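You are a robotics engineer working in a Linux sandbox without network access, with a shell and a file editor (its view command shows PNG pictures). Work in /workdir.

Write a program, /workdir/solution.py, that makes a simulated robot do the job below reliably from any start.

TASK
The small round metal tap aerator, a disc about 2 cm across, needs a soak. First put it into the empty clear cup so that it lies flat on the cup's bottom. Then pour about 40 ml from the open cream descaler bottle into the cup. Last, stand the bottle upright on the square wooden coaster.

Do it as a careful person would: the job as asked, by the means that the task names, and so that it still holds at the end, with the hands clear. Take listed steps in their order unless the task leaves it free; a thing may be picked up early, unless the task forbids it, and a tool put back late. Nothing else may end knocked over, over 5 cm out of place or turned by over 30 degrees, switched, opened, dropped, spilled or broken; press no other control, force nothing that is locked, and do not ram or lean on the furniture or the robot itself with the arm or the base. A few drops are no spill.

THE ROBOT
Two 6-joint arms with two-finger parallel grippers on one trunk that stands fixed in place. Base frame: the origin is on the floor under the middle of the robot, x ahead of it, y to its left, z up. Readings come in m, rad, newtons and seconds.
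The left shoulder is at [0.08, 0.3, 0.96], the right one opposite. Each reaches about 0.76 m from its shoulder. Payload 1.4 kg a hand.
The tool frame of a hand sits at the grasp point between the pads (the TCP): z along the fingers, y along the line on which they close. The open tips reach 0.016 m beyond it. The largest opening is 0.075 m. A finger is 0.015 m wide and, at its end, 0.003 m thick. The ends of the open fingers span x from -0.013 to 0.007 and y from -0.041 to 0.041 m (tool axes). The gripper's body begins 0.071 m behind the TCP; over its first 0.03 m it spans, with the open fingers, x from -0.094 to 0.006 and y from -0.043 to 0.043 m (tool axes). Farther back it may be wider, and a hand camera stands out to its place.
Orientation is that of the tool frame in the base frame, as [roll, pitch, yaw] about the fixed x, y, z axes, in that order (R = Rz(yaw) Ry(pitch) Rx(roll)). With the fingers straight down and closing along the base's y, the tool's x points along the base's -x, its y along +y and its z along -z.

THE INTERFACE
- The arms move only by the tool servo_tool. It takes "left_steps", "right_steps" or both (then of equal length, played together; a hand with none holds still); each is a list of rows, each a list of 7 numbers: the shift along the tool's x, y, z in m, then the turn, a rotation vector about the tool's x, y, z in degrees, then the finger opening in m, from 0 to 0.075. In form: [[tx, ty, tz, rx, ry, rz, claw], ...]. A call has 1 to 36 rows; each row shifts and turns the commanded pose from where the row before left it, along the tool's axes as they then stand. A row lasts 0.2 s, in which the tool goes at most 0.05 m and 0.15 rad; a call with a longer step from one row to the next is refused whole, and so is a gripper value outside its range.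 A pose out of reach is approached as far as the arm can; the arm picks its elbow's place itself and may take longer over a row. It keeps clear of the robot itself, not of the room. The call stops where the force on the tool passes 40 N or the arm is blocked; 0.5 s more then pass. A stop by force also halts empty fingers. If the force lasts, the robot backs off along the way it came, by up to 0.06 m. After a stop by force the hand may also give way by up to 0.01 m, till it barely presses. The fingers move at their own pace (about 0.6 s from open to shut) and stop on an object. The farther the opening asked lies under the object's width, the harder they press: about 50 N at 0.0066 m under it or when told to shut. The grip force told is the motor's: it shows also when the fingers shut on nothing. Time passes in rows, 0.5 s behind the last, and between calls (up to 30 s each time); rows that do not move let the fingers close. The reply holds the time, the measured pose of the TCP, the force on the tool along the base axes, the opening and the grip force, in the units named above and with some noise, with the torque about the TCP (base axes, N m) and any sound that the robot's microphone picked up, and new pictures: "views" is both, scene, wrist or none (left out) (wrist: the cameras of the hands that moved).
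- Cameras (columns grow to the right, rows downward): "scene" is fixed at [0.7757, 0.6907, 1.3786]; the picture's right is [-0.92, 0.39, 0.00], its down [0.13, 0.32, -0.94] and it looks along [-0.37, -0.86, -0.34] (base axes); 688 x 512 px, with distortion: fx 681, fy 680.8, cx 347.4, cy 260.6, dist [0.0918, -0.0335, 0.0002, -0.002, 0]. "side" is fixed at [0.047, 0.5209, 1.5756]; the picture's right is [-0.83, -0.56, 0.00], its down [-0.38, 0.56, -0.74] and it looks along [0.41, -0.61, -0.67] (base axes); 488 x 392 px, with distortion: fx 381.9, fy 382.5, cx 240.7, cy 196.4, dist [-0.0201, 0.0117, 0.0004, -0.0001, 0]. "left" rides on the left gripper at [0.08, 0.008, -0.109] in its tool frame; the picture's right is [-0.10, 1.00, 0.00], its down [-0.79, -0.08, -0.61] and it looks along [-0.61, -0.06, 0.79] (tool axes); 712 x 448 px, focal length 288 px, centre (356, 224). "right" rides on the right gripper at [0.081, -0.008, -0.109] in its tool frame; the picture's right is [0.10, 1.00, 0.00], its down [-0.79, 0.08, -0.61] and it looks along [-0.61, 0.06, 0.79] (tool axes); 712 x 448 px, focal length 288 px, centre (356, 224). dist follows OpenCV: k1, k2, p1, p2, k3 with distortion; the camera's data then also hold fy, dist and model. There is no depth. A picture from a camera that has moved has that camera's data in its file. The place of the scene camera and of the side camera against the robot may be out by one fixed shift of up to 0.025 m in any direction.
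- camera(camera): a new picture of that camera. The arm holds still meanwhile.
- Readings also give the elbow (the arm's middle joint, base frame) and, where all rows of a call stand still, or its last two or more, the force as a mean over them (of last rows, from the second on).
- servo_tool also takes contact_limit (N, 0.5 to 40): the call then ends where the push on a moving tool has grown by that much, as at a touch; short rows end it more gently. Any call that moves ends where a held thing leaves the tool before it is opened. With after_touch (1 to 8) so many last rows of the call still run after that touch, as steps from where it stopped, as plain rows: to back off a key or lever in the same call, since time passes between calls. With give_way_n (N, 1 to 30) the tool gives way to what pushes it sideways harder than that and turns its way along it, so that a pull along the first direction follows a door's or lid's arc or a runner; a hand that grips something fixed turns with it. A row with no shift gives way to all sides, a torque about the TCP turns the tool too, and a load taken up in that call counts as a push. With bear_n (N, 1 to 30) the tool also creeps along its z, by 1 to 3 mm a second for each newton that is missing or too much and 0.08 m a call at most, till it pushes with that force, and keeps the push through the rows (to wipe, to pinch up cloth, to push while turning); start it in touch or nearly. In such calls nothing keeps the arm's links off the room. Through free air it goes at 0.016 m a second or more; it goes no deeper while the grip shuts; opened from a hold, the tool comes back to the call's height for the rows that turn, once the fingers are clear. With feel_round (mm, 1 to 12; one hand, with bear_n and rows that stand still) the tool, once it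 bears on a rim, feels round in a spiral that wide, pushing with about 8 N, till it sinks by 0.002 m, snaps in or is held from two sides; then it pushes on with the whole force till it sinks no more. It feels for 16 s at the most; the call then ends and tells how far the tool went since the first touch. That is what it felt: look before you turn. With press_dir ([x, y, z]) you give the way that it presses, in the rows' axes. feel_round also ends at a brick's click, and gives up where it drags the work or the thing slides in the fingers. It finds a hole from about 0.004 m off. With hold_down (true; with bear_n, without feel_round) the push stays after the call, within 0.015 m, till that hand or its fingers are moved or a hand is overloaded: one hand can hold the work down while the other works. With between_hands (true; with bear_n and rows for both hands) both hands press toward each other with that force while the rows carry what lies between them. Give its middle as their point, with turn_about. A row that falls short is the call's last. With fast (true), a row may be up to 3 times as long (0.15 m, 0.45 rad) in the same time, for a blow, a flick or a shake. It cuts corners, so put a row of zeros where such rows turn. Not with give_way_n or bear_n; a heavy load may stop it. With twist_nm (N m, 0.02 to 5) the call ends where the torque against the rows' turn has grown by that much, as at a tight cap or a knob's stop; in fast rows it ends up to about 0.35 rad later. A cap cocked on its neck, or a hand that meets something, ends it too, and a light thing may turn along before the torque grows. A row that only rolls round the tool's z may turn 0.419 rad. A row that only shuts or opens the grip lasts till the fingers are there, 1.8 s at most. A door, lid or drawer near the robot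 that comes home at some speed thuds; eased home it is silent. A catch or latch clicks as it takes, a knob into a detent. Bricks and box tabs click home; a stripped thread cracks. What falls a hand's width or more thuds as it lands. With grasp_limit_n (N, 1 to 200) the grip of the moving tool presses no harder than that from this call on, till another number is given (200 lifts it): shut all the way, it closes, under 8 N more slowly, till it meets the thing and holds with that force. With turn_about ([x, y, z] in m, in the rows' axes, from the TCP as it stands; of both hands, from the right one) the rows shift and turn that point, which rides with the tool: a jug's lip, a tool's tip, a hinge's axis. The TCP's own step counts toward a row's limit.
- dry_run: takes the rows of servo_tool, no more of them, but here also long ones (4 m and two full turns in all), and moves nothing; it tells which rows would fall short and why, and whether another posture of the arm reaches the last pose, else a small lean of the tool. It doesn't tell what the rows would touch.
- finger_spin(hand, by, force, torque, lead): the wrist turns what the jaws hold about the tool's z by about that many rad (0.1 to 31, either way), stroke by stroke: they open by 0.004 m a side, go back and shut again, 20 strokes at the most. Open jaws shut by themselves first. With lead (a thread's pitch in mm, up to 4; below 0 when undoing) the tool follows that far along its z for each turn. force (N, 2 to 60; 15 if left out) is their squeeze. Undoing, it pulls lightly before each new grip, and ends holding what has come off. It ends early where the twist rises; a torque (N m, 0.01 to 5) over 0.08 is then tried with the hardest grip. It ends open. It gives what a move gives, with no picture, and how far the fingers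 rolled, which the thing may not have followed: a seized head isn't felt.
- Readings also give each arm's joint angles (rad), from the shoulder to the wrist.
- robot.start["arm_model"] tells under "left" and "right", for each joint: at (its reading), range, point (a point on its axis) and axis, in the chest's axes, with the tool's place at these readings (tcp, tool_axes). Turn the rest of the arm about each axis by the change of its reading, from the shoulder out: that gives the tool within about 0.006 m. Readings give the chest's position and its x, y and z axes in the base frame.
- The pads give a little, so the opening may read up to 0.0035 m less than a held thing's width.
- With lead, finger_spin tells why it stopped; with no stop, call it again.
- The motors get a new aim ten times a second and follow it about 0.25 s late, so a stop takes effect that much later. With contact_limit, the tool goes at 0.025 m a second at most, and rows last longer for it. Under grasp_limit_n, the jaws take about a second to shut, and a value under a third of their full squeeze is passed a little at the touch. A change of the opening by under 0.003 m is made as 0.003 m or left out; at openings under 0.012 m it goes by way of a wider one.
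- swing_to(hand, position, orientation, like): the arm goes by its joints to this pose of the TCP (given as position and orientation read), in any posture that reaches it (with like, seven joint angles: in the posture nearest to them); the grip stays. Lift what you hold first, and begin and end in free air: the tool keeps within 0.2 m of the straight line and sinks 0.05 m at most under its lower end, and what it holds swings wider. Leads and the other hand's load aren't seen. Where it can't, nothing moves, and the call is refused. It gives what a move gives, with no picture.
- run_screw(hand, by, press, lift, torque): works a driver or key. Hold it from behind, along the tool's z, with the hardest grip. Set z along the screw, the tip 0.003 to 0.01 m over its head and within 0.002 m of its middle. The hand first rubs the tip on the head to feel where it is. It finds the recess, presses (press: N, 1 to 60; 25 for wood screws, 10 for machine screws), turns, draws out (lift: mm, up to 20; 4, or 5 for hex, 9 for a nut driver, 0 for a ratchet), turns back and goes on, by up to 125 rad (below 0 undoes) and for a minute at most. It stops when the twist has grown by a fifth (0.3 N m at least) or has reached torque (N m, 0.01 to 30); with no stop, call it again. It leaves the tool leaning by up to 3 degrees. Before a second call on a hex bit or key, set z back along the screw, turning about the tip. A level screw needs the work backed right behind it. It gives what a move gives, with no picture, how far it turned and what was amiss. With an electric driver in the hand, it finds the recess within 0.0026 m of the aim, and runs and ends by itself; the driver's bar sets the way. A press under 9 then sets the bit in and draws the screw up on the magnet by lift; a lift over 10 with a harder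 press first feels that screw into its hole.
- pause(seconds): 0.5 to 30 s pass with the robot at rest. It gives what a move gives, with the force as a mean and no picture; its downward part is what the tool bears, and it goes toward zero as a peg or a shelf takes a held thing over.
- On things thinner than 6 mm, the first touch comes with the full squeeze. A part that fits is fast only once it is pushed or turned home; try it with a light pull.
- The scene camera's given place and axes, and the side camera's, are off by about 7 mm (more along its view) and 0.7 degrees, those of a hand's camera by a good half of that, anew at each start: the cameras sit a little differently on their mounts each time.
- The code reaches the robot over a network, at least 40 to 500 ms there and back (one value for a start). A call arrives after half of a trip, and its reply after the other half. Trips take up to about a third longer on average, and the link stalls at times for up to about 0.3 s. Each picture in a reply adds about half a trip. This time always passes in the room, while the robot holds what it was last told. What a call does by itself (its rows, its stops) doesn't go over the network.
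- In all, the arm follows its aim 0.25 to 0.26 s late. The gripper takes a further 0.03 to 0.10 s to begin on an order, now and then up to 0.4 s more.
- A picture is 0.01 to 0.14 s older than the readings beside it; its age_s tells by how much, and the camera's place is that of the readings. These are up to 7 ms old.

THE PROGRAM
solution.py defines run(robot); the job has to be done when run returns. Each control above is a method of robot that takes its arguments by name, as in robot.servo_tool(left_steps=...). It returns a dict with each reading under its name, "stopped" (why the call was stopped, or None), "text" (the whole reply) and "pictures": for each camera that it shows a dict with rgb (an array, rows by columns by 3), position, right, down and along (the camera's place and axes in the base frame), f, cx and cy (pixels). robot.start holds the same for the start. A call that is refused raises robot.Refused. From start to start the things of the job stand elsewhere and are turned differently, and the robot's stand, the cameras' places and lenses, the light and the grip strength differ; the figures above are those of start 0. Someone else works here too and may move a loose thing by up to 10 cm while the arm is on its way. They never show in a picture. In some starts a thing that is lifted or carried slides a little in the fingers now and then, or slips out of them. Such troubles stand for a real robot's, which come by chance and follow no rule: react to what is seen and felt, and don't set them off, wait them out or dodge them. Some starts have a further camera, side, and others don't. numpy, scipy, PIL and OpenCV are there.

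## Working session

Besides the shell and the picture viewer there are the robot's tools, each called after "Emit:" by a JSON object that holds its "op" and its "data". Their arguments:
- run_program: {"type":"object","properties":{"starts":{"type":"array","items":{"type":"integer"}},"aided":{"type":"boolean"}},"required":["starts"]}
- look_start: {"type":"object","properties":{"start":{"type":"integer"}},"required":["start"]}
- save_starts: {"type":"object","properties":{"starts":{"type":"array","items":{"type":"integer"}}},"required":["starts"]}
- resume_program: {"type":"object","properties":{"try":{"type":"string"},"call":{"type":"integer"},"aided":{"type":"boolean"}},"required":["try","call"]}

Start 0 reads:
t: 0.0
left_position: [0.3056, 0.3011, 0.8853]
left_orientation: [3.133, 0.002, 3.134]
left_contact_force: [0.6, 0.5, -0.4]
left_wrist_torque: [-0.02, 0.02, -0.02]
left_gripper_width: 0.0749
left_gripper_force: 0.0
left_joint angles: [0.003, 0.136, 0.0, 2.065, 0.939, 1.58, -0.003]
left_elbow: [0.116, 0.3, 1.2219]
right_position: [0.3073, -0.3025, 0.8845]
right_orientation: [-3.135, 0.007, 3.14]
right_contact_force: [0.0, -0.2, -0.1]
right_wrist_torque: [-0.01, -0.04, -0.01]
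right_gripper_width: 0.0749
right_gripper_force: 0.0
right_joint angles: [-0.005, 0.138, 0.0, 2.065, 0.932, 1.578, -0.003]
right_elbow: [0.1162, -0.3, 1.2208]
chest position: [-0.0001, 0.0001, 0.9601]
chest axes: [[1.0, 0.0, 0.0], [0.0, 1.0, 0.0], [0.0, 0.0, 1.0]]
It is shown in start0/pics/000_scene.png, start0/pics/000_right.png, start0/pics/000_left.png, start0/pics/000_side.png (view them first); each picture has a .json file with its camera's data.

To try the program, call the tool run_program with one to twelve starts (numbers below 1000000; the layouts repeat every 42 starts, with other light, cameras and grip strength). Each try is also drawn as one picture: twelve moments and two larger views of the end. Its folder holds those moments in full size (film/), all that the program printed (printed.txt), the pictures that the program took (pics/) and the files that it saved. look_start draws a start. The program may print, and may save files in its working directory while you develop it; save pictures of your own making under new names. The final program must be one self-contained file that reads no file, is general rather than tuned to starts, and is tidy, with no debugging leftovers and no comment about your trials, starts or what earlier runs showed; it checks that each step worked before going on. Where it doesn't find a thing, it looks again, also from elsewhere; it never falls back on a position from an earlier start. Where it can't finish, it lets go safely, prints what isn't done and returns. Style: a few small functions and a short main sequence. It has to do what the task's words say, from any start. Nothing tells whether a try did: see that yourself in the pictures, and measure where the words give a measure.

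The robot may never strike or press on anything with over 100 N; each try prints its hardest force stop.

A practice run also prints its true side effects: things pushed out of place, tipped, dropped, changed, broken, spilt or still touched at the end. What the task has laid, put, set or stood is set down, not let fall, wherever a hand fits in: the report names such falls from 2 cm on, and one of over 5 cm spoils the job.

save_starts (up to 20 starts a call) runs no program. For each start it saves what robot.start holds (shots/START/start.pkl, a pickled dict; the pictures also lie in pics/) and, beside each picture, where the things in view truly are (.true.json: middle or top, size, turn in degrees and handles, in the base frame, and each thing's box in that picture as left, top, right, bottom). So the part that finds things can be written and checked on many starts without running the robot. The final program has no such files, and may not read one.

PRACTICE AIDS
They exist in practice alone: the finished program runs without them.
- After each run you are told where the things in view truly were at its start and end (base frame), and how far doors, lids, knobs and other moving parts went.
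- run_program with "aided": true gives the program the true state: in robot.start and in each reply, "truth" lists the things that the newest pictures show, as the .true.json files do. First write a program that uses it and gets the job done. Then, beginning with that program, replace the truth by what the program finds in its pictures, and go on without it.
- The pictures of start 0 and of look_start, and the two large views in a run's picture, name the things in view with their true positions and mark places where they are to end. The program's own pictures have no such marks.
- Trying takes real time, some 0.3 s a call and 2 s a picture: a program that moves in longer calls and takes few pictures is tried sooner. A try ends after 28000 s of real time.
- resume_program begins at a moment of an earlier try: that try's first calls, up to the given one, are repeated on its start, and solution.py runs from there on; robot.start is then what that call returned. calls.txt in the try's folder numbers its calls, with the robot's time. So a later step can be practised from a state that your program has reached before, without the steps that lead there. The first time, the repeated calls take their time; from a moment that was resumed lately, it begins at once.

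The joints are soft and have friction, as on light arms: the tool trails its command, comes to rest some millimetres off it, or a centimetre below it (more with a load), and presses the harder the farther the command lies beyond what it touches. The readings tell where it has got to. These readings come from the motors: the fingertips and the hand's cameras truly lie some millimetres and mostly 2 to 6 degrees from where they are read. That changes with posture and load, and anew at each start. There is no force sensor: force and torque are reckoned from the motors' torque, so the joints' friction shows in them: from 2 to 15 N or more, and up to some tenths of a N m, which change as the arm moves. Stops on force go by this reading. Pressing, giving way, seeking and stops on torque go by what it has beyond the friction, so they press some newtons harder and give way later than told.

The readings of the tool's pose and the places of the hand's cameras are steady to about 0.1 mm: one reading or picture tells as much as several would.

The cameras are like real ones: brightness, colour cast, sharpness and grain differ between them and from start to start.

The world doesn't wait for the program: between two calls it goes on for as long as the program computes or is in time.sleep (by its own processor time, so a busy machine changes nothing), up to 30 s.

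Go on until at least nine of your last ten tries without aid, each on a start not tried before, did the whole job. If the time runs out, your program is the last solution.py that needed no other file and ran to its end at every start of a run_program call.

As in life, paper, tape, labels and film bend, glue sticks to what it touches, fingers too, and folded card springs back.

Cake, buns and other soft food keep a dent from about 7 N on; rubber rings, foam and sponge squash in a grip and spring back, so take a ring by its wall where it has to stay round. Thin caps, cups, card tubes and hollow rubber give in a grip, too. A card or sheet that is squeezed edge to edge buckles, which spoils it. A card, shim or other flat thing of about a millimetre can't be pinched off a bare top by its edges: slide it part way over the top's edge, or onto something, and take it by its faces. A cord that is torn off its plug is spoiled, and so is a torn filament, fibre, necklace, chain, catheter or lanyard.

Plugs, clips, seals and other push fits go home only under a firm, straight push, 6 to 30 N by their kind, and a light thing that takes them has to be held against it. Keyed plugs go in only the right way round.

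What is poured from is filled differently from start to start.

```bash
cd /workdir; ls -laR . | head -50; cat start0/pics/*.json; nproc; free -g; python3 -c "import sys,numpy,scipy,cv2;print(sys.version,numpy.__version__,scipy.__version__,cv2.__version__)"
```

```text
.:
total 16
drwxr-xr-x  4 agent agent 4096 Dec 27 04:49 .
drwxr-xr-x 22 root  root  4096 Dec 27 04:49 ..
drwxr-xr-x  2 agent agent 4096 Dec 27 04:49 pics
drwxr-xr-x  3 agent agent 4096 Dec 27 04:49 start0

./pics:
total 8
drwxr-xr-x 2 agent agent 4096 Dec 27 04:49 .
drwxr-xr-x 4 agent agent 4096 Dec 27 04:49 ..

./start0:
total 12
drwxr-xr-x 3 agent agent 4096 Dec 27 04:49 .
drwxr-xr-x 4 agent agent 4096 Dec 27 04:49 ..
drwxr-xr-x 2 agent agent 4096 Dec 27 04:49 pics

./start0/pics:
total 1744
drwxr-xr-x 2 agent agent   4096 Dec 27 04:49 .
drwxr-xr-x 3 agent agent   4096 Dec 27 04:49 ..
-rw-r--r-- 1 agent agent    198 Jan  1  1970 000_left.json
-rw-r--r-- 1 agent agent 432761 Jan  1  1970 000_left.png
-rw-r--r-- 1 agent agent    200 Jan  1  1970 000_right.json
-rw-r--r-- 1 agent agent 472586 Jan  1  1970 000_right.png
-rw-r--r-- 1 agent agent    275 Jan  1  1970 000_scene.json
-rw-r--r-- 1 agent agent 506512 Jan  1  1970 000_scene.png
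-rw-r--r-- 1 agent agent    276 Jan  1  1970 000_side.json
-rw-r--r-- 1 agent agent 342749 Jan  1  1970 000_side.png
{"position": [0.2251, 0.3091, 0.9954], "right": [0.1035, 0.9946, 0.0092], "down": [0.787, -0.0874, 0.6107], "along": [0.6082, -0.0559, -0.7918], "f": 288.3, "cx": 356.0, "cy": 224.0, "age_s": 0.028}{"position": [0.2255, -0.3103, 0.9927], "right": [-0.0967, 0.9953, -0.0068], "down": [0.7842, 0.0804, 0.6153], "along": [0.6129, 0.0542, -0.7883], "f": 288.3, "cx": 356.0, "cy": 224.0, "age_s": 0.033}{"position": [0.7757, 0.6907, 1.3786], "right": [-0.9195, 0.3932, 0.0], "down": [0.1348, 0.3154, -0.9393], "along": [-0.3693, -0.8637, -0.343], "f": 681.0, "cx": 347.4, "cy": 260.6, "fy": 680.8, "dist": [0.0918, -0.0335, 0.0002, -0.002, 0], "model": "radial", "age_s": 0.036}{"position": [0.047, 0.5209, 1.5756], "right": [-0.8289, -0.5594, 0.0], "down": [-0.3758, 0.5568, -0.7408], "along": [0.4144, -0.614, -0.6718], "f": 381.9, "cx": 240.7, "cy": 196.4, "fy": 382.5, "dist": [-0.0201, 0.0117, 0.0004, -0.0001, 0], "model": "radial", "age_s": 0.048}2
               total        used        free      shared  buff/cache   available
Mem:               3           0           3           0           0           3
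Swap:              0           0           0
3.13.15 (main, Aug  5 2026, 12:25:43) [GCC 15.3.0] 2.3.5 1.16.1 4.12.0
```

View /workdir/start0/pics/000_scene.png

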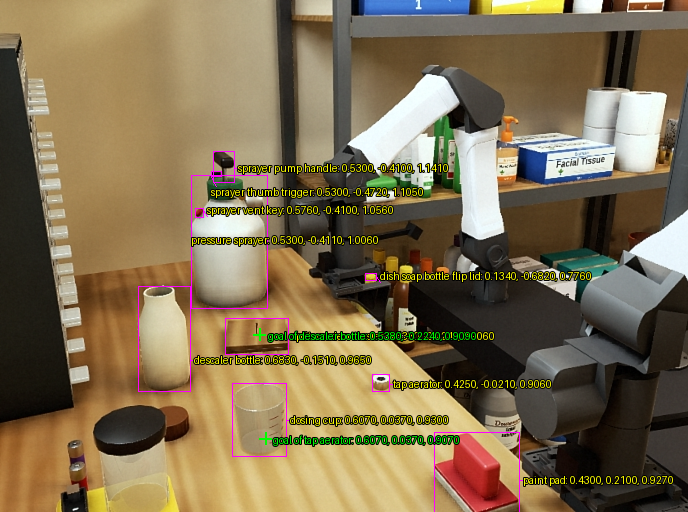

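View /workdir/start0/pics/000_right.png

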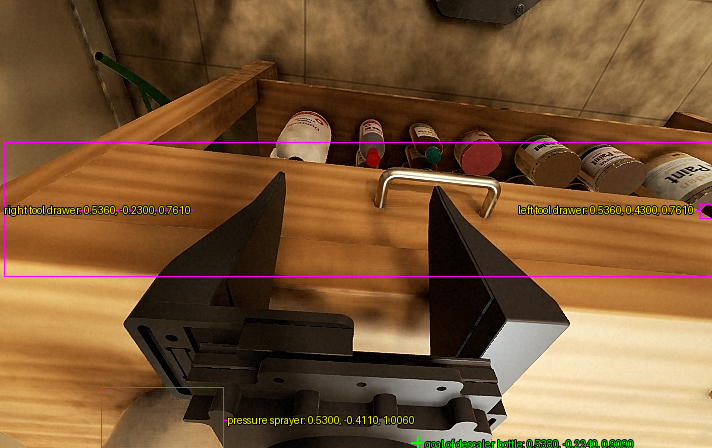

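View /workdir/start0/pics/000_left.png

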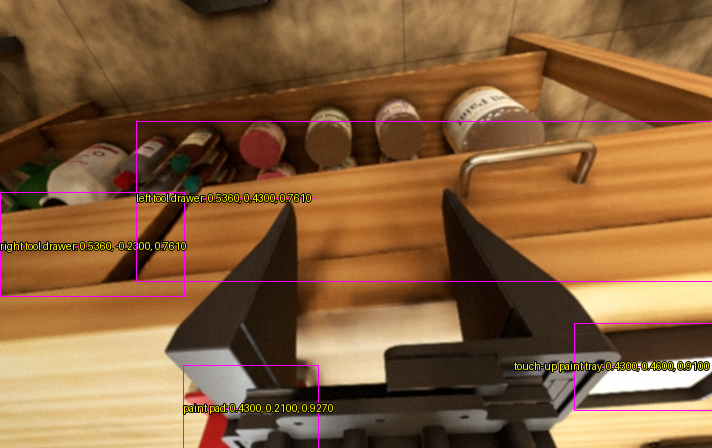

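View /workdir/start0/pics/000_side.png

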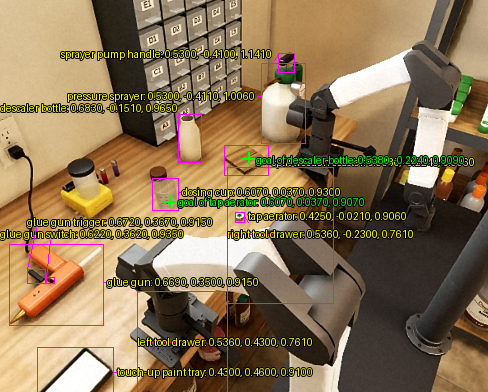

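Emit:
{"op": "save_starts", "data": {"starts": [0,1,2,3,4,5,6,7,8,9,10,11,12,13,14,15,16,17,18,19]}}

```text
shots/0: start.pkl, pics/000_scene.true.json, pics/000_right.true.json, pics/000_left.true.json, pics/000_side.true.json
shots/1: start.pkl, pics/000_scene.true.json, pics/000_right.true.json, pics/000_left.true.json, pics/000_side.true.json
shots/2: start.pkl, pics/000_scene.true.json, pics/000_right.true.json, pics/000_left.true.json, pics/000_side.true.json
shots/3: start.pkl, pics/000_scene.true.json, pics/000_right.true.json, pics/000_left.true.json, pics/000_side.true.json
shots/4: start.pkl, pics/000_scene.true.json, pics/000_right.true.json, pics/000_left.true.json, pics/000_side.true.json
shots/5: start.pkl, pics/000_scene.true.json, pics/000_right.true.json, pics/000_left.true.json, pics/000_side.true.json
shots/6: start.pkl, pics/000_scene.true.json, pics/000_right.true.json, pics/000_left.true.json, pics/000_side.true.json
shots/7: start.pkl, pics/000_scene.true.json, pics/000_right.true.json, pics/000_left.true.json, pics/000_side.true.json
shots/8: start.pkl, pics/000_scene.true.json, pics/000_right.true.json, pics/000_left.true.json, pics/000_side.true.json
shots/9: start.pkl, pics/000_scene.true.json, pics/000_right.true.json, pics/000_left.true.json, pics/000_side.true.json
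shots/10: start.pkl, pics/000_scene.true.json, pics/000_right.true.json, pics/000_left.true.json, pics/000_side.true.json
shots/11: start.pkl, pics/000_scene.true.json, pics/000_right.true.json, pics/000_left.true.json, pics/000_side.true.json
shots/12: start.pkl, pics/000_scene.true.json, pics/000_right.true.json, pics/000_left.true.json, pics/000_side.true.json
shots/13: start.pkl, pics/000_scene.true.json, pics/000_right.true.json, pics/000_left.true.json, pics/000_side.true.json
shots/14: start.pkl, pics/000_scene.true.json, pics/000_right.true.json, pics/000_left.true.json, pics/000_side.true.json
shots/15: start.pkl, pics/000_scene.true.json, pics/000_right.true.json, pics/000_left.true.json, pics/000_side.true.json
shots/16: start.pkl, pics/000_scene.true.json, pics/000_right.true.json, pics/000_left.true.json, pics/000_side.true.json
shots/17: start.pkl, pics/000_scene.true.json, pics/000_right.true.json, pics/000_left.true.json, pics/000_side.true.json
shots/18: start.pkl, pics/000_scene.true.json, pics/000_right.true.json, pics/000_left.true.json, pics/000_side.true.json
shots/19: start.pkl, pics/000_scene.true.json, pics/000_right.true.json, pics/000_left.true.json, pics/000_side.true.json
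```

```bash
cd /workdir; ls shots/0 shots/0/pics; cat shots/0/pics/000_scene.true.json; echo; python3 -c "
import pickle,pprint
d=pickle.load(open('shots/0/start.pkl','rb'))
for k,v in d.items():
    if k=='pictures':
        for c,p in v.items():
            print(c,{a:(b.shape if hasattr(b,'shape') else b) for a,b in p.items()})
    else: print(k); pprint.pprint(v,width=200)
"
```

```text
shots/0:
pics
start.pkl

shots/0/pics:
000_left.json
000_left.png
000_left.true.json
000_right.json
000_right.png
000_right.true.json
000_scene.json
000_scene.png
000_scene.true.json
000_side.json
000_side.png
000_side.true.json
{"time_s": 0.0, "things": [{"name": "tap aerator", "centre": [0.425, -0.021, 0.906], "size": [0.022, 0.021, 0.012], "yaw": 65.0, "tilt": 0, "foot_top_z": [0.9, 0.912], "box": [372, 374, 389, 391]}, {"name": "dosing cup", "centre": [0.607, 0.037, 0.93], "size": [0.06, 0.057, 0.06], "yaw": -147.0, "tilt": 0, "foot_top_z": [0.9, 0.96], "box": [232, 383, 286, 456]}, {"name": "descaler bottle", "centre": [0.683, -0.151, 0.965], "size": [0.06, 0.058, 0.13], "yaw": 32.0, "tilt": 0, "foot_top_z": [0.9, 1.03], "box": [138, 286, 190, 391]}, {"name": "split wooden coaster", "centre": [0.538, -0.224, 0.906], "size": [0.09, 0.09, 0.012], "yaw": 74.0, "tilt": 0, "foot_top_z": [0.9, 0.912], "box": [225, 318, 288, 354]}, {"name": "paint pad", "centre": [0.43, 0.21, 0.927], "size": [0.08, 0.05, 0.055], "yaw": -90.0, "tilt": 0, "foot_top_z": [0.9, 0.955], "box": [434, 432, 519, 523]}, {"name": "touch-up paint tray", "centre": [0.43, 0.46, 0.91], "size": [0.1, 0.07, 0.02], "yaw": -90.0, "tilt": 0, "foot_top_z": [0.9, 0.92]}, {"name": "pressure sprayer", "centre": [0.53, -0.411, 1.006], "size": [0.234, 0.124, 0.212], "yaw": -90.0, "tilt": 0, "foot_top_z": [0.9, 1.112], "box": [191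, 175, 267, 308]}, {"name": "right tool drawer", "centre": [0.536, -0.23, 0.761], "handles": [[0.338, -0.23, 0.782]], "moves": "slides", "axis": [-1.0, 0.0, 0.0], "now": 0.0, "shut_open": [0.0, 0.336]}, {"name": "left tool drawer", "centre": [0.536, 0.43, 0.761], "handles": [[0.338, 0.43, 0.782]], "moves": "slides", "axis": [-1.0, 0.0, 0.0], "now": 0.0, "shut_open": [0.0, 0.336]}, {"name": "glue gun switch", "centre": [0.622, 0.362, 0.935], "handles": [[0.622, 0.363, 0.938]], "moves": "turns", "axis": [1.0, 0.0, 0.0], "pivot": [0.622, 0.36, 0.93], "now": -0.0, "shut_open": [0.0, 40.0]}, {"name": "sprayer vent key", "centre": [0.576, -0.41, 1.056], "handles": [[0.578, -0.41, 1.058]], "moves": "slides", "axis": [-0.71, 0.0, -0.71], "now": -0.0, "shut_open": [0.0, 0.003], "box": [195, 208, 203, 217]}, {"name": "glue gun", "centre": [0.669, 0.35, 0.915], "size": [0.22, 0.133, 0.03], "yaw": -90.0, "tilt": 0, "foot_top_z": [0.9, 0.93], "handles": [[0.695, 0.326, 0.915]]}, {"name": "sprayer pump handle", "centre": [0.53, -0.41, 1.141], "handles": [[0.53, -0.41, 1.141]], "moves": "slides", "axis": [0.0, 0.0, 1.0], "now": -0.0, "shut_open": [0.0, 0.09], "box": [213, 151, 234, 182]}, {"name": "sprayer thumb trigger", "centre": [0.53, -0.472, 1.105], "handles": [[0.53, -0.472, 1.108]], "moves": "slides", "axis": [0.0, 0.0, -1.0], "now": -0.0, "shut_open": [0.0, 0.003], "box": [211, 171, 221, 176]}, {"name": "glue gun trigger", "centre": [0.672, 0.367, 0.915], "handles": [[0.675, 0.372, 0.915]], "moves": "slides", "axis": [0.0, -1.0, 0.0], "now": -0.0, "shut_open": [0.0, 0.014]}, {"name": "dish soap bottle flip lid", "centre": [0.134, -0.682, 0.776], "handles": [[0.135, -0.666, 0.778]], "moves": "turns", "axis": [1.0, -0.02, 0.0], "pivot": [0.134, -0.699, 0.773], "now": -0.0, "shut_open":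 [0.0, 150.0], "box": [365, 273, 376, 280]}]}
stopped
None
text
('t: 0.0\n'
 'left_position: [0.3056, 0.3011, 0.8853]\n'
 'left_orientation: [3.133, 0.002, 3.134]\n'
 'left_contact_force: [0.6, 0.5, -0.4]\n'
 'left_wrist_torque: [-0.02, 0.02, -0.02]\n'
 'left_gripper_width: 0.0749\n'
 'left_gripper_force: 0.0\n'
 'left_joint angles: [0.003, 0.136, 0.0, 2.065, 0.939, 1.58, -0.003]\n'
 'left_elbow: [0.116, 0.3, 1.2219]\n'
 'right_position: [0.3073, -0.3025, 0.8845]\n'
 'right_orientation: [-3.135, 0.007, 3.14]\n'
 'right_contact_force: [0.0, -0.2, -0.1]\n'
 'right_wrist_torque: [-0.01, -0.04, -0.01]\n'
 'right_gripper_width: 0.0749\n'
 'right_gripper_force: 0.0\n'
 'right_joint angles: [-0.005, 0.138, 0.0, 2.065, 0.932, 1.578, -0.003]\n'
 'right_elbow: [0.1162, -0.3, 1.2208]\n'
 'chest position: [-0.0001, 0.0001, 0.9601]\n'
 'chest axes: [[1.0, 0.0, 0.0], [0.0, 1.0, 0.0], [0.0, 0.0, 1.0]]')
t
0.0
left_position
[0.3056, 0.3011, 0.8853]
left_orientation
[3.133, 0.002, 3.134]
left_contact_force
[0.6, 0.5, -0.4]
left_wrist_torque
[-0.02, 0.02, -0.02]
left_gripper_width
0.0749
left_gripper_force
0.0
left_joint angles
[0.003, 0.136, 0.0, 2.065, 0.939, 1.58, -0.003]
left_elbow
[0.116, 0.3, 1.2219]
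right_position
[0.3073, -0.3025, 0.8845]
right_orientation
[-3.135, 0.007, 3.14]
right_contact_force
[0.0, -0.2, -0.1]
right_wrist_torque
[-0.01, -0.04, -0.01]
right_gripper_width
0.0749
right_gripper_force
0.0
right_joint angles
[-0.005, 0.138, 0.0, 2.065, 0.932, 1.578, -0.003]
right_elbow
[0.1162, -0.3, 1.2208]
chest position
[-0.0001, 0.0001, 0.9601]
chest axes
[[1.0, 0.0, 0.0], [0.0, 1.0, 0.0], [0.0, 0.0, 1.0]]
scene {'position': (3,), 'right': (3,), 'down': (3,), 'along': (3,), 'f': 681.0, 'cx': 347.4, 'cy': 260.6, 'fy': 680.8, 'dist': (5,), 'model': 'radial', 'age_s': 0.036, 'rgb': (512, 688, 3)}
right {'position': (3,), 'right': (3,), 'down': (3,), 'along': (3,), 'f': 288.3, 'cx': 356.0, 'cy': 224.0, 'age_s': 0.033, 'rgb': (448, 712, 3)}
left {'position': (3,), 'right': (3,), 'down': (3,), 'along': (3,), 'f': 288.3, 'cx': 356.0, 'cy': 224.0, 'age_s': 0.028, 'rgb': (448, 712, 3)}
side {'position': (3,), 'right': (3,), 'down': (3,), 'along': (3,), 'f': 381.9, 'cx': 240.7, 'cy': 196.4, 'fy': 382.5, 'dist': (5,), 'model': 'radial', 'age_s': 0.048, 'rgb': (392, 488, 3)}
arm_model
{'left': {'at': [0.00262, 0.13631, 0.0, 2.06438, 0.93969, 1.57952, -0.00384],
          'axis': [[0.0, 0.0, -1.0], [0.0027, 1.0, 0.0], [0.0, 0.0, 0.0], [0.0027, 1.0, 0.0], [0.0027, 1.0, 0.0], [1.0, -0.0027, 0.0013], [-0.0013, -0.0088, 1.0]],
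          'point': [[0.06, 0.3, -0.0409], [0.08, 0.2999, 0.0], [0.08, 0.2999, 0.0], [0.1159, 0.2998, 0.2616], [0.3492, 0.2992, 0.1657], [0.3888, 0.2991, 0.0918], [0.3493, 0.2995, 0.0564]],
          'range': [[-2.58309, 3.01942], [-1.53589, 2.05949], [0.0, 0.0], [0.03491, 3.05433], [-1.53589, 1.53589], [0.03491, 3.10669], [-2.05949, 2.05949]],
          'slides': [False, False, False, False, False, False, False],
          'tcp': [0.3055, 0.301, -0.0746],
          'tool_axes': [[-1.0, 0.0064, -0.0012], [0.0064, 0.9999, 0.0088], [0.0013, 0.0088, -1.0]]},
 'right': {'at': [-0.00506, 0.13788, 0.0, 2.06507, 0.93148, 1.57743, -0.00332],
           'axis': [[0.0, 0.0, 1.0], [0.005, 1.0, 0.0], [0.0, 0.0, 0.0], [0.005, 1.0, 0.0], [0.005, 1.0, 0.0], [-1.0, 0.005, -0.007], [0.007, -0.0067, -1.0]],
           'point': [[0.06, -0.3, -0.0409], [0.08, -0.3001, 0.0], [0.08, -0.3001, 0.0], [0.1163, -0.3003, 0.2615], [0.3494, -0.3014, 0.1651], [0.3894, -0.3016, 0.0914], [0.3502, -0.3017, 0.0558]],
           'range': [[-2.58309, 3.01942], [-1.53589, 2.05949], [0.0, 0.0], [0.03491, 3.05433], [-1.53589, 1.53589], [0.03491, 3.10669], [-2.05949, 2.05949]],
           'slides': [False, False, False, False, False, False, False],
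           'tcp': [0.3071, -0.3025, -0.0755],
           'tool_axes': [[-1.0, 0.0017, -0.007], [0.0018, 1.0, -0.0067], [0.007, -0.0067, -1.0]]}}
```

Emit:
{"op": "save_starts", "data": {"starts": [20,21,22,23,24,25,26,27,28,29,30,31]}}

```text
shots/20: start.pkl, pics/000_scene.true.json, pics/000_right.true.json, pics/000_left.true.json, pics/000_side.true.json
shots/21: start.pkl, pics/000_scene.true.json, pics/000_right.true.json, pics/000_left.true.json, pics/000_side.true.json
shots/22: start.pkl, pics/000_scene.true.json, pics/000_right.true.json, pics/000_left.true.json, pics/000_side.true.json
shots/23: start.pkl, pics/000_scene.true.json, pics/000_right.true.json, pics/000_left.true.json, pics/000_side.true.json
shots/24: start.pkl, pics/000_scene.true.json, pics/000_right.true.json, pics/000_left.true.json, pics/000_side.true.json
shots/25: start.pkl, pics/000_scene.true.json, pics/000_right.true.json, pics/000_left.true.json, pics/000_side.true.json
shots/26: start.pkl, pics/000_scene.true.json, pics/000_right.true.json, pics/000_left.true.json, pics/000_side.true.json
shots/27: start.pkl, pics/000_scene.true.json, pics/000_right.true.json, pics/000_left.true.json, pics/000_side.true.json
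shots/28: start.pkl, pics/000_scene.true.json, pics/000_right.true.json, pics/000_left.true.json, pics/000_side.true.json
shots/29: start.pkl, pics/000_scene.true.json, pics/000_right.true.json, pics/000_left.true.json, pics/000_side.true.json
shots/30: start.pkl, pics/000_scene.true.json, pics/000_right.true.json, pics/000_left.true.json, pics/000_side.true.json
shots/31: start.pkl, pics/000_scene.true.json, pics/000_right.true.json, pics/000_left.true.json, pics/000_side.true.json
```

```bash
cd /workdir; cat > summ.py <<'E'
import pickle,json,glob,os,sys
import numpy as np
def truth(s):
    T={}
    for f in glob.glob(f'shots/{s}/pics/*.true.json'):
        for t in json.load(open(f))['things']:
            T.setdefault(t['name'],t)
    return T
if __name__=='__main__':
  for s in sorted(int(x) for x in os.listdir('shots')):
    d=pickle.load(open(f'shots/{s}/start.pkl','rb'))
    T=truth(s)
    print(s,list(d['pictures']),d['pictures']['scene']['position'],d['pictures']['scene']['rgb'].shape,d['pictures']['scene']['f'],d['left_position'],d['chest position'])
    for n,t in T.items():
        if any(k in n for k in('aerator','cup','descaler','coaster')):
            print('    ',n,t['centre'],t.get('size'),t.get('yaw'),t.get('foot_top_z'))
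    print('     other:',[(n,t['centre'][:2]) for n,t in T.items() if 'size' in t and not any(k in n for k in('aerator','cup','descaler','coaster'))])
E
python3 summ.py
```

```text
0 ['scene', 'right', 'left', 'side'] [0.7757 0.6907 1.3786] (512, 688, 3) 681.0 [0.3056, 0.3011, 0.8853] [-0.0001, 0.0001, 0.9601]
     tap aerator [0.425, -0.021, 0.906] [0.022, 0.021, 0.012] 65.0 [0.9, 0.912]
     dosing cup [0.607, 0.037, 0.93] [0.06, 0.057, 0.06] -147.0 [0.9, 0.96]
     descaler bottle [0.683, -0.151, 0.965] [0.06, 0.058, 0.13] 32.0 [0.9, 1.03]
     split wooden coaster [0.538, -0.224, 0.906] [0.09, 0.09, 0.012] 74.0 [0.9, 0.912]
     other: [('paint pad', [0.43, 0.21]), ('touch-up paint tray', [0.43, 0.46]), ('pressure sprayer', [0.53, -0.411]), ('glue gun', [0.669, 0.35])]
1 ['scene', 'right', 'left', 'side'] [0.7945 0.7241 1.3146] (512, 688, 3) 681.0 [0.4001, 0.3028, 0.8865] [0.0001, 0.0001, 0.96]
     tap aerator [0.649, -0.061, 0.906] [0.022, 0.021, 0.012] -8.0 [0.9, 0.912]
     dosing cup [0.53, -0.149, 0.93] [0.06, 0.057, 0.06] -29.0 [0.9, 0.96]
     descaler bottle [0.743, -0.171, 0.965] [0.06, 0.058, 0.13] -81.0 [0.9, 1.03]
     split wooden coaster [0.509, -0.313, 0.906] [0.09, 0.09, 0.012] 174.0 [0.9, 0.912]
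     other: [('touch-up paint tray', [0.53, 0.46]), ('paint pad', [0.53, 0.083]), ('pressure sprayer', [0.63, -0.538]), ('trimmer battery', [0.58, 0.6]), ('glue gun', [0.769, 0.35]), ('soap bar', [0.219, -0.686])]
2 ['scene', 'right', 'left', 'side'] [0.7475 0.7392 1.2346] (512, 688, 3) 681.0 [0.3082, 0.3011, 0.8855] [0.0, 0.0001, 0.96]
     tap aerator [0.484, 0.037, 0.906] [0.022, 0.021, 0.012] 58.0 [0.9, 0.912]
     dosing cup [0.452, -0.062, 0.93] [0.06, 0.057, 0.06] 83.0 [0.9, 0.96]
     descaler bottle [0.651, -0.279, 0.965] [0.06, 0.058, 0.13] -108.0 [0.9, 1.03]
     split wooden coaster [0.481, -0.269, 0.906] [0.09, 0.09, 0.012] -68.0 [0.9, 0.912]
     other: [('touch-up paint tray', [0.48, 0.41]), ('paint pad', [0.48, 0.111]), ('trimmer battery', [0.53, 0.55]), ('pressure sprayer', [0.58, -0.51]), ('glue gun', [0.719, 0.3])]
3 ['scene', 'right', 'left', 'side'] [0.805  0.7129 1.3237] (512, 688, 3) 681.0 [0.4002, 0.3029, 0.8855] [0.0, -0.0003, 0.9601]
     tap aerator [0.618, 0.109, 0.906] [0.022, 0.021, 0.012] 154.0 [0.9, 0.912]
     dosing cup [0.526, 0.121, 0.93] [0.06, 0.057, 0.06] -4.0 [0.9, 0.96]
     descaler bottle [0.718, 0.011, 0.965] [0.06, 0.058, 0.13] -137.0 [0.9, 1.03]
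     split wooden coaster [0.505, -0.095, 0.906] [0.09, 0.09, 0.012] -138.0 [0.9, 0.912]
     other: [('touch-up paint tray', [0.53, 0.36]), ('paint pad', [0.53, 0.241]), ('pressure sprayer', [0.63, -0.38]), ('trimmer battery', [0.58, 0.5]), ('glue gun', [0.769, 0.25])]
4 ['scene', 'right', 'left', 'side'] [0.616  0.7956 1.2922] (512, 688, 3) 643.6 [0.3058, 0.2983, 0.8845] [-0.0001, -0.0001, 0.96]
     tap aerator [0.66, 0.209, 0.906] [0.022, 0.021, 0.012] 84.0 [0.9, 0.912]
     dosing cup [0.464, 0.113, 0.93] [0.06, 0.057, 0.06] 163.0 [0.9, 0.96]
     descaler bottle [0.736, -0.042, 0.965] [0.06, 0.058, 0.13] -152.0 [0.9, 1.03]
     split wooden coaster [0.475, -0.072, 0.906] [0.09, 0.09, 0.012] 142.0 [0.9, 0.912]
     other: [('paint pad', [0.48, 0.316]), ('soap bar', [0.169, -0.536]), ('pressure sprayer', [0.58, -0.305]), ('dish soap bottle', [0.184, -0.533]), ('touch-up paint tray', [0.48, 0.61]), ('toothpaste tube', [0.046, -0.527])]
5 ['scene', 'right', 'left', 'side'] [0.7678 0.6867 1.3978] (512, 688, 3) 603.0 [0.397, 0.2976, 0.8866] [0.0001, 0.0, 0.9599]
     tap aerator [0.591, 0.228, 0.906] [0.022, 0.021, 0.012] -162.0 [0.9, 0.912]
     dosing cup [0.491, 0.092, 0.93] [0.06, 0.057, 0.06] 99.0 [0.9, 0.96]
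     descaler bottle [0.719, -0.106, 0.965] [0.06, 0.058, 0.13] -155.0 [0.9, 1.03]
     split wooden coaster [0.599, -0.186, 0.906] [0.09, 0.09, 0.012] -89.0 [0.9, 0.912]
     other: [('paint pad', [0.53, 0.249]), ('pressure sprayer', [0.63, -0.372]), ('touch-up paint tray', [0.53, 0.56]), ('soap bar', [0.219, -0.586])]
6 ['scene', 'right', 'left', 'side'] [0.6721 0.7605 1.2154] (512, 688, 3) 673.2 [0.3073, 0.3018, 0.885] [0.0001, -0.0001, 0.96]
     tap aerator [0.425, 0.199, 0.906] [0.022, 0.021, 0.012] 145.0 [0.9, 0.912]
     dosing cup [0.642, -0.05, 0.93] [0.06, 0.057, 0.06] 131.0 [0.9, 0.96]
     descaler bottle [0.624, -0.234, 0.965] [0.06, 0.058, 0.13] 94.0 [0.9, 1.03]
     split wooden coaster [0.505, -0.205, 0.906] [0.09, 0.09, 0.012] -77.0 [0.9, 0.912]
     other: [('paint pad', [0.48, 0.224]), ('touch-up paint tray', [0.48, 0.46]), ('pressure sprayer', [0.58, -0.397]), ('trimmer battery', [0.53, 0.6]), ('glue gun', [0.719, 0.35]), ('soap bar', [0.169, -0.686])]
7 ['scene', 'right', 'left', 'side'] [0.7007 1.1157 1.319 ] (512, 688, 3) 681.0 [0.3066, 0.2999, 0.8851] [0.0001, -0.0001, 0.9601]
     tap aerator [0.546, 0.07, 0.906] [0.022, 0.021, 0.012] 76.0 [0.9, 0.912]
     dosing cup [0.508, -0.061, 0.93] [0.06, 0.057, 0.06] 118.0 [0.9, 0.96]
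     descaler bottle [0.605, -0.028, 0.965] [0.06, 0.058, 0.13] -133.0 [0.9, 1.03]
     split wooden coaster [0.585, -0.169, 0.906] [0.09, 0.09, 0.012] -83.0 [0.9, 0.912]
     other: [('paint pad', [0.481, 0.27]), ('touch-up paint tray', [0.53, 0.46]), ('pressure sprayer', [0.581, -0.351]), ('soap bar', [0.219, -0.686]), ('trimmer battery', [0.58, 0.6])]
8 ['scene', 'right', 'left', 'side'] [0.8504 0.6418 1.4059] (512, 688, 3) 681.0 [0.3975, 0.3004, 0.8852] [0.0001, 0.0001, 0.9599]
     tap aerator [0.483, 0.219, 0.906] [0.022, 0.021, 0.012] -79.0 [0.9, 0.912]
     dosing cup [0.707, 0.155, 0.93] [0.06, 0.057, 0.06] -4.0 [0.9, 0.96]
     descaler bottle [0.708, -0.057, 0.965] [0.06, 0.058, 0.13] 55.0 [0.9, 1.03]
     split wooden coaster [0.532, -0.006, 0.906] [0.09, 0.09, 0.012] 30.0 [0.9, 0.912]
     other: [('paint pad', [0.53, 0.312]), ('touch-up paint tray', [0.53, 0.46]), ('pressure sprayer', [0.63, -0.309]), ('trimmer battery', [0.58, 0.6]), ('glue gun', [0.769, 0.35]), ('soap bar', [0.219, -0.686])]
9 ['scene', 'right', 'left', 'side'] [ 0.7911 -0.7201  1.4043] (512, 688, 3) 681.0 [0.3966, 0.3034, 0.8869] [0.0001, -0.0, 0.9601]
     tap aerator [0.568, 0.106, 0.906] [0.022, 0.021, 0.012] -177.0 [0.9, 0.912]
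     dosing cup [0.711, 0.003, 0.93] [0.06, 0.057, 0.06] 17.0 [0.9, 0.96]
     descaler bottle [0.773, -0.154, 0.965] [0.06, 0.058, 0.13] -12.0 [0.9, 1.03]
     split wooden coaster [0.55, -0.128, 0.906] [0.09, 0.09, 0.012] -86.0 [0.9, 0.912]
     other: [('paint pad', [0.58, 0.238]), ('touch-up paint tray', [0.58, 0.46]), ('pressure sprayer', [0.68, -0.383]), ('trimmer battery', [0.63, 0.6]), ('glue gun', [0.819, 0.35])]
10 ['scene', 'right', 'left', 'side'] [ 0.9443 -0.6444  1.3725] (512, 688, 3) 650.6 [0.3978, 0.2992, 0.8856] [-0.0002, -0.0001, 0.9599]
     tap aerator [0.542, 0.067, 0.906] [0.022, 0.021, 0.012] 163.0 [0.9, 0.912]
     dosing cup [0.603, -0.024, 0.93] [0.06, 0.057, 0.06] 119.0 [0.9, 0.96]
     descaler bottle [0.738, 0.03, 0.965] [0.06, 0.058, 0.13] 163.0 [0.9, 1.03]
     split wooden coaster [0.681, -0.152, 0.906] [0.09, 0.09, 0.012] 86.0 [0.9, 0.912]
     other: [('paint pad', [0.58, 0.226]), ('touch-up paint tray', [0.58, 0.46]), ('pressure sprayer', [0.68, -0.395]), ('trimmer battery', [0.63, 0.6]), ('glue gun', [0.819, 0.35])]
11 ['scene', 'right', 'left', 'side'] [0.5318 0.7153 1.3555] (512, 688, 3) 636.9 [0.3056, 0.2999, 1.033] [0.0, 0.0002, 0.96]
     tap aerator [0.506, 0.165, 0.906] [0.022, 0.021, 0.012] 114.0 [0.9, 0.912]
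     dosing cup [0.452, -0.021, 0.93] [0.06, 0.057, 0.06] -8.0 [0.9, 0.96]
     descaler bottle [0.614, -0.074, 0.965] [0.06, 0.058, 0.13] 135.0 [0.9, 1.03]
     split wooden coaster [0.418, -0.132, 0.906] [0.09, 0.09, 0.012] 122.0 [0.9, 0.912]
     other: [('paint pad', [0.38, 0.258]), ('touch-up paint tray', [0.38, 0.51]), ('pressure sprayer', [0.48, -0.363]), ('soap bar', [0.067, -0.706]), ('glue gun', [0.619, 0.4]), ('trimmer battery', [0.43, 0.65])]
12 ['scene', 'right', 'left', 'side'] [0.8767 0.6779 1.2993] (512, 688, 3) 642.8 [0.3974, 0.2993, 0.8849] [-0.0001, -0.0001, 0.96]
     tap aerator [0.687, 0.137, 0.906] [0.022, 0.021, 0.012] -90.0 [0.9, 0.912]
     dosing cup [0.525, -0.035, 0.93] [0.06, 0.057, 0.06] 12.0 [0.9, 0.96]
     descaler bottle [0.694, -0.066, 0.965] [0.06, 0.058, 0.13] -49.0 [0.9, 1.03]
     split wooden coaster [0.522, -0.171, 0.906] [0.09, 0.09, 0.012] -54.0 [0.9, 0.912]
     other: [('touch-up paint tray', [0.53, 0.41]), ('paint pad', [0.53, 0.184]), ('pressure sprayer', [0.63, -0.437]), ('trimmer battery', [0.58, 0.55]), ('glue gun', [0.769, 0.3])]
13 ['scene', 'right', 'left', 'side'] [ 0.7452 -0.7425  1.3634] (512, 688, 3) 641.1 [0.3071, 0.3002, 0.8849] [0.0, -0.0001, 0.96]
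     tap aerator [0.427, 0.011, 0.906] [0.022, 0.021, 0.012] -162.0 [0.9, 0.912]
     dosing cup [0.486, -0.11, 0.93] [0.06, 0.057, 0.06] -80.0 [0.9, 0.96]
     descaler bottle [0.695, -0.291, 0.965] [0.06, 0.058, 0.13] -111.0 [0.9, 1.03]
     split wooden coaster [0.446, -0.209, 0.906] [0.09, 0.09, 0.012] -178.0 [0.9, 0.912]
     other: [('touch-up paint tray', [0.48, 0.41]), ('paint pad', [0.48, 0.129]), ('trimmer battery', [0.53, 0.55]), ('pressure sprayer', [0.58, -0.492]), ('glue gun', [0.719, 0.3])]
14 ['scene', 'right', 'left', 'side'] [0.6252 1.143  1.3173] (512, 688, 3) 681.0 [0.3066, 0.2992, 0.8859] [-0.0001, -0.0001, 0.9601]
     tap aerator [0.602, 0.138, 0.906] [0.022, 0.021, 0.012] -83.0 [0.9, 0.912]
     dosing cup [0.511, 0.121, 0.93] [0.06, 0.057, 0.06] 13.0 [0.9, 0.96]
     descaler bottle [0.667, -0.003, 0.965] [0.06, 0.058, 0.13] 20.0 [0.9, 1.03]
     split wooden coaster [0.505, -0.074, 0.906] [0.09, 0.09, 0.012] -142.0 [0.9, 0.912]
     other: [('paint pad', [0.475, 0.27]), ('touch-up paint tray', [0.53, 0.46]), ('pressure sprayer', [0.575, -0.351]), ('soap bar', [0.219, -0.686]), ('trimmer battery', [0.58, 0.6])]
15 ['scene', 'right', 'left', 'side'] [0.8507 0.6844 1.3037] (512, 688, 3) 669.5 [0.3995, 0.3016, 0.8858] [0.0002, 0.0002, 0.96]
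     tap aerator [0.506, 0.106, 0.906] [0.022, 0.021, 0.012] 23.0 [0.9, 0.912]
     dosing cup [0.674, 0.148, 0.93] [0.06, 0.057, 0.06] -163.0 [0.9, 0.96]
     descaler bottle [0.697, -0.098, 0.965] [0.06, 0.058, 0.13] 95.0 [0.9, 1.03]
     split wooden coaster [0.553, -0.162, 0.906] [0.09, 0.09, 0.012] -15.0 [0.9, 0.912]
     other: [('paint pad', [0.53, 0.254]), ('touch-up paint tray', [0.53, 0.51]), ('pressure sprayer', [0.63, -0.367]), ('glue gun', [0.769, 0.4]), ('soap bar', [0.219, -0.636])]
16 ['scene', 'right', 'left', 'side'] [0.6102 0.7236 1.399 ] (512, 688, 3) 681.0 [0.3979, 0.2972, 0.8872] [0.0002, 0.0001, 0.96]
     tap aerator [0.604, 0.119, 0.906] [0.022, 0.021, 0.012] 90.0 [0.9, 0.912]
     dosing cup [0.698, 0.025, 0.93] [0.06, 0.057, 0.06] -166.0 [0.9, 0.96]
     descaler bottle [0.644, -0.136, 0.965] [0.06, 0.058, 0.13] 124.0 [0.9, 1.03]
     split wooden coaster [0.491, -0.204, 0.906] [0.09, 0.09, 0.012] 98.0 [0.9, 0.912]
     other: [('touch-up paint tray', [0.53, 0.46]), ('paint pad', [0.53, 0.135]), ('pressure sprayer', [0.63, -0.486]), ('glue gun', [0.769, 0.35]), ('trimmer battery', [0.58, 0.6])]
17 ['scene', 'right', 'left', 'side'] [0.9469 0.6028 1.3911] (512, 688, 3) 566.6 [0.3984, 0.2999, 0.8854] [0.0, 0.0001, 0.9599]
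     tap aerator [0.712, 0.198, 0.906] [0.022, 0.021, 0.012] -109.0 [0.9, 0.912]
     dosing cup [0.542, 0.068, 0.93] [0.06, 0.057, 0.06] 163.0 [0.9, 0.96]
     descaler bottle [0.638, 0.047, 0.965] [0.06, 0.058, 0.13] 130.0 [0.9, 1.03]
     split wooden coaster [0.633, -0.136, 0.906] [0.09, 0.09, 0.012] -177.0 [0.9, 0.912]
     other: [('paint pad', [0.613, 0.27]), ('touch-up paint tray', [0.58, 0.46]), ('pressure sprayer', [0.713, -0.351]), ('trimmer battery', [0.63, 0.6]), ('glue gun', [0.819, 0.35]), ('soap bar', [0.269, -0.686])]
18 ['scene', 'right', 'left', 'side'] [0.6322 0.7148 1.3916] (512, 688, 3) 680.9 [0.3957, 0.2981, 0.8882] [0.0001, 0.0001, 0.96]
     tap aerator [0.493, 0.136, 0.906] [0.022, 0.021, 0.012] 88.0 [0.9, 0.912]
     dosing cup [0.637, 0.201, 0.93] [0.06, 0.057, 0.06] -178.0 [0.9, 0.96]
     descaler bottle [0.658, -0.025, 0.965] [0.06, 0.058, 0.13] 118.0 [0.9, 1.03]
     split wooden coaster [0.551, -0.145, 0.906] [0.09, 0.09, 0.012] 16.0 [0.9, 0.912]
     other: [('paint pad', [0.53, 0.282]), ('touch-up paint tray', [0.53, 0.51]), ('pressure sprayer', [0.63, -0.339]), ('glue gun', [0.769, 0.4]), ('soap bar', [0.219, -0.636])]
19 ['scene', 'right', 'left', 'side'] [0.9064 0.7022 1.3475] (512, 688, 3) 648.2 [0.3999, 0.3011, 0.8853] [0.0002, 0.0, 0.96]
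     tap aerator [0.65, 0.222, 0.906] [0.022, 0.021, 0.012] -129.0 [0.9, 0.912]
     dosing cup [0.722, 0.191, 0.93] [0.06, 0.057, 0.06] -101.0 [0.9, 0.96]
     descaler bottle [0.679, -0.005, 0.965] [0.06, 0.058, 0.13] -7.0 [0.9, 1.03]
     split wooden coaster [0.614, -0.167, 0.906] [0.09, 0.09, 0.012] 84.0 [0.9, 0.912]
     other: [('paint pad', [0.643, 0.32]), ('touch-up paint tray', [0.58, 0.51]), ('pressure sprayer', [0.743, -0.301]), ('soap bar', [0.269, -0.636]), ('glue gun', [0.819, 0.4])]
20 ['scene', 'right', 'left', 'side'] [0.4141 0.7533 1.3573] (512, 688, 3) 681.0 [0.3939, 0.3007, 0.8891] [0.0001, 0.0, 0.9599]
     tap aerator [0.651, 0.101, 0.906] [0.022, 0.021, 0.012] 86.0 [0.9, 0.912]
     dosing cup [0.649, 0.174, 0.93] [0.06, 0.057, 0.06] 122.0 [0.9, 0.96]
     descaler bottle [0.571, 0.083, 0.965] [0.06, 0.058, 0.13] 23.0 [0.9, 1.03]
     split wooden coaster [0.63, -0.111, 0.906] [0.09, 0.09, 0.012] 176.0 [0.9, 0.912]
     other: [('paint pad', [0.523, 0.32]), ('pressure sprayer', [0.623, -0.301]), ('touch-up paint tray', [0.58, 0.51]), ('soap bar', [0.269, -0.636])]
21 ['scene', 'right', 'left', 'side'] [0.3717 1.1258 1.3467] (512, 688, 3) 681.0 [0.3976, 0.2997, 0.8852] [0.0001, -0.0001, 0.96]
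     tap aerator [0.682, 0.149, 0.906] [0.022, 0.021, 0.012] -112.0 [0.9, 0.912]
     dosing cup [0.726, -0.06, 0.93] [0.06, 0.057, 0.06] 105.0 [0.9, 0.96]
     descaler bottle [0.624, -0.12, 0.965] [0.06, 0.058, 0.13] 111.0 [0.9, 1.03]
     split wooden coaster [0.694, -0.259, 0.906] [0.09, 0.09, 0.012] -23.0 [0.9, 0.912]
     other: [('touch-up paint tray', [0.58, 0.41]), ('paint pad', [0.58, 0.164]), ('pressure sprayer', [0.68, -0.457]), ('trimmer battery', [0.63, 0.55]), ('glue gun', [0.819, 0.3])]
22 ['scene', 'right', 'left', 'side'] [0.852  0.7529 1.2233] (512, 688, 3) 609.8 [0.3066, 0.3007, 0.885] [-0.0, -0.0, 0.9602]
     tap aerator [0.589, 0.285, 0.906] [0.022, 0.021, 0.012] -91.0 [0.9, 0.912]
     dosing cup [0.596, 0.072, 0.93] [0.06, 0.057, 0.06] -73.0 [0.9, 0.96]
     descaler bottle [0.689, -0.006, 0.965] [0.06, 0.058, 0.13] 82.0 [0.9, 1.03]
     split wooden coaster [0.539, -0.168, 0.906] [0.09, 0.09, 0.012] 81.0 [0.9, 0.912]
     other: [('paint pad', [0.498, 0.27]), ('touch-up paint tray', [0.53, 0.46]), ('pressure sprayer', [0.598, -0.351]), ('trimmer battery', [0.58, 0.6]), ('glue gun', [0.769, 0.35])]
23 ['scene', 'right', 'left', 'side'] [0.5109 0.8139 1.2674] (512, 688, 3) 681.0 [0.3074, 0.3002, 0.8854] [0.0, 0.0001, 0.9599]
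     tap aerator [0.609, 0.055, 0.906] [0.022, 0.021, 0.012] -128.0 [0.9, 0.912]
     dosing cup [0.522, 0.072, 0.93] [0.06, 0.057, 0.06] 32.0 [0.9, 0.96]
     descaler bottle [0.688, -0.118, 0.965] [0.06, 0.058, 0.13] 173.0 [0.9, 1.03]
     split wooden coaster [0.559, -0.112, 0.906] [0.09, 0.09, 0.012] 121.0 [0.9, 0.912]
     other: [('paint pad', [0.48, 0.285]), ('soap bar', [0.169, -0.536]), ('pressure sprayer', [0.58, -0.336]), ('dish soap bottle', [0.184, -0.533]), ('toothpaste tube', [0.046, -0.527])]
24 ['scene', 'right', 'left', 'side'] [ 0.7257 -0.7368  1.3901] (512, 688, 3) 664.0 [0.3968, 0.3011, 0.8855] [-0.0, -0.0001, 0.9601]
     tap aerator [0.724, 0.1, 0.906] [0.022, 0.021, 0.012] 134.0 [0.9, 0.912]
     dosing cup [0.535, 0.039, 0.93] [0.06, 0.057, 0.06] 68.0 [0.9, 0.96]
     descaler bottle [0.76, -0.107, 0.965] [0.06, 0.058, 0.13] 8.0 [0.9, 1.03]
     split wooden coaster [0.589, -0.153, 0.906] [0.09, 0.09, 0.012] 173.0 [0.9, 0.912]
     other: [('paint pad', [0.588, 0.27]), ('touch-up paint tray', [0.53, 0.46]), ('pressure sprayer', [0.688, -0.351]), ('trimmer battery', [0.58, 0.6]), ('glue gun', [0.769, 0.35])]
25 ['scene', 'right', 'left', 'side'] [0.5671 1.1425 1.3706] (512, 688, 3) 681.0 [0.3967, 0.3018, 0.8864] [-0.0001, 0.0001, 0.96]
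     tap aerator [0.695, 0.166, 0.906] [0.022, 0.021, 0.012] 114.0 [0.9, 0.912]
     dosing cup [0.584, 0.026, 0.93] [0.06, 0.057, 0.06] -91.0 [0.9, 0.96]
     descaler bottle [0.814, -0.134, 0.965] [0.06, 0.058, 0.13] 2.0 [0.9, 1.03]
     split wooden coaster [0.545, -0.076, 0.906] [0.09, 0.09, 0.012] 12.0 [0.9, 0.912]
     other: [('paint pad', [0.58, 0.235]), ('soap bar', [0.269, -0.536]), ('pressure sprayer', [0.68, -0.386]), ('touch-up paint tray', [0.58, 0.61]), ('toothpaste tube', [0.146, -0.527])]
26 ['scene', 'right', 'left', 'side'] [0.59   0.7821 1.3803] (512, 688, 3) 681.0 [0.305, 0.3, 0.8871] [0.0002, -0.0002, 0.9601]
     tap aerator [0.632, 0.181, 0.906] [0.022, 0.021, 0.012] 96.0 [0.9, 0.912]
     dosing cup [0.505, 0.037, 0.93] [0.06, 0.057, 0.06] 124.0 [0.9, 0.96]
     descaler bottle [0.723, -0.044, 0.965] [0.06, 0.058, 0.13] 48.0 [0.9, 1.03]
     split wooden coaster [0.501, -0.09, 0.906] [0.09, 0.09, 0.012] 18.0 [0.9, 0.912]
     other: [('paint pad', [0.48, 0.27]), ('touch-up paint tray', [0.53, 0.46]), ('pressure sprayer', [0.58, -0.351]), ('soap bar', [0.219, -0.686]), ('trimmer battery', [0.58, 0.6]), ('glue gun', [0.769, 0.35])]
27 ['scene', 'right', 'left', 'side'] [0.5774 0.7462 1.3776] (512, 688, 3) 640.4 [0.3071, 0.2979, 0.8846] [0.0001, -0.0001, 0.9599]
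     tap aerator [0.585, 0.209, 0.906] [0.022, 0.021, 0.012] -93.0 [0.9, 0.912]
     dosing cup [0.581, 0.111, 0.93] [0.06, 0.057, 0.06] -42.0 [0.9, 0.96]
     descaler bottle [0.568, -0.057, 0.965] [0.06, 0.058, 0.13] -165.0 [0.9, 1.03]
     split wooden coaster [0.511, -0.15, 0.906] [0.09, 0.09, 0.012] 0.0 [0.9, 0.912]
     other: [('paint pad', [0.471, 0.27]), ('touch-up paint tray', [0.53, 0.46]), ('pressure sprayer', [0.571, -0.351]), ('soap bar', [0.219, -0.686]), ('trimmer battery', [0.58, 0.6]), ('glue gun', [0.769, 0.35])]
28 ['scene', 'right', 'left', 'side'] [0.9318 0.6455 1.3456] (512, 688, 3) 681.0 [0.3961, 0.3003, 0.8852] [-0.0001, 0.0001, 0.9601]
     tap aerator [0.611, 0.133, 0.906] [0.022, 0.021, 0.012] -35.0 [0.9, 0.912]
     dosing cup [0.653, 0.065, 0.93] [0.06, 0.057, 0.06] -160.0 [0.9, 0.96]
     descaler bottle [0.661, -0.2, 0.965] [0.06, 0.058, 0.13] -122.0 [0.9, 1.03]
     split wooden coaster [0.589, -0.09, 0.906] [0.09, 0.09, 0.012] 78.0 [0.9, 0.912]
     other: [('paint pad', [0.58, 0.232]), ('touch-up paint tray', [0.58, 0.46]), ('pressure sprayer', [0.68, -0.389]), ('trimmer battery', [0.63, 0.6]), ('glue gun', [0.819, 0.35])]
29 ['scene', 'right', 'left', 'side'] [ 0.6549 -0.8244  1.4217] (512, 688, 3) 618.1 [0.3064, 0.3001, 0.8854] [0.0001, 0.0001, 0.96]
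     tap aerator [0.435, -0.159, 0.906] [0.022, 0.021, 0.012] -23.0 [0.9, 0.912]
     dosing cup [0.627, -0.088, 0.93] [0.06, 0.057, 0.06] 61.0 [0.9, 0.96]
     descaler bottle [0.693, -0.318, 0.965] [0.06, 0.058, 0.13] 118.0 [0.9, 1.03]
     split wooden coaster [0.572, -0.341, 0.906] [0.09, 0.09, 0.012] 39.0 [0.9, 0.912]
     other: [('touch-up paint tray', [0.48, 0.41]), ('paint pad', [0.48, 0.035]), ('trimmer battery', [0.53, 0.55]), ('glue gun', [0.719, 0.3]), ('pressure sprayer', [0.58, -0.586])]
30 ['scene', 'right', 'left', 'side'] [0.6102 0.7411 1.353 ] (512, 688, 3) 681.0 [0.3061, 0.3021, 0.8849] [-0.0, -0.0002, 0.9599]
     tap aerator [0.501, 0.124, 0.906] [0.022, 0.021, 0.012] 158.0 [0.9, 0.912]
     dosing cup [0.628, -0.038, 0.93] [0.06, 0.057, 0.06] -13.0 [0.9, 0.96]
     descaler bottle [0.608, -0.153, 0.965] [0.06, 0.058, 0.13] 55.0 [0.9, 1.03]
     split wooden coaster [0.456, -0.345, 0.906] [0.09, 0.09, 0.012] -88.0 [0.9, 0.912]
     other: [('paint pad', [0.48, 0.194]), ('touch-up paint tray', [0.48, 0.46]), ('pressure sprayer', [0.58, -0.427]), ('trimmer battery', [0.53, 0.6]), ('glue gun', [0.719, 0.35]), ('soap bar', [0.169, -0.686])]
31 ['scene', 'right', 'left', 'side'] [0.8158 0.7739 1.3336] (512, 688, 3) 678.2 [0.3033, 0.3, 0.891] [-0.0001, 0.0, 0.9599]
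     tap aerator [0.708, 0.179, 0.906] [0.022, 0.021, 0.012] 103.0 [0.9, 0.912]
     dosing cup [0.666, 0.05, 0.93] [0.06, 0.057, 0.06] 35.0 [0.9, 0.96]
     descaler bottle [0.751, -0.103, 0.965] [0.06, 0.058, 0.13] -177.0 [0.9, 1.03]
     split wooden coaster [0.587, -0.169, 0.906] [0.09, 0.09, 0.012] -4.0 [0.9, 0.912]
     other: [('touch-up paint tray', [0.48, 0.46]), ('paint pad', [0.552, 0.27]), ('pressure sprayer', [0.652, -0.351]), ('trimmer battery', [0.53, 0.6]), ('glue gun', [0.719, 0.35]), ('soap bar', [0.169, -0.686])]
```

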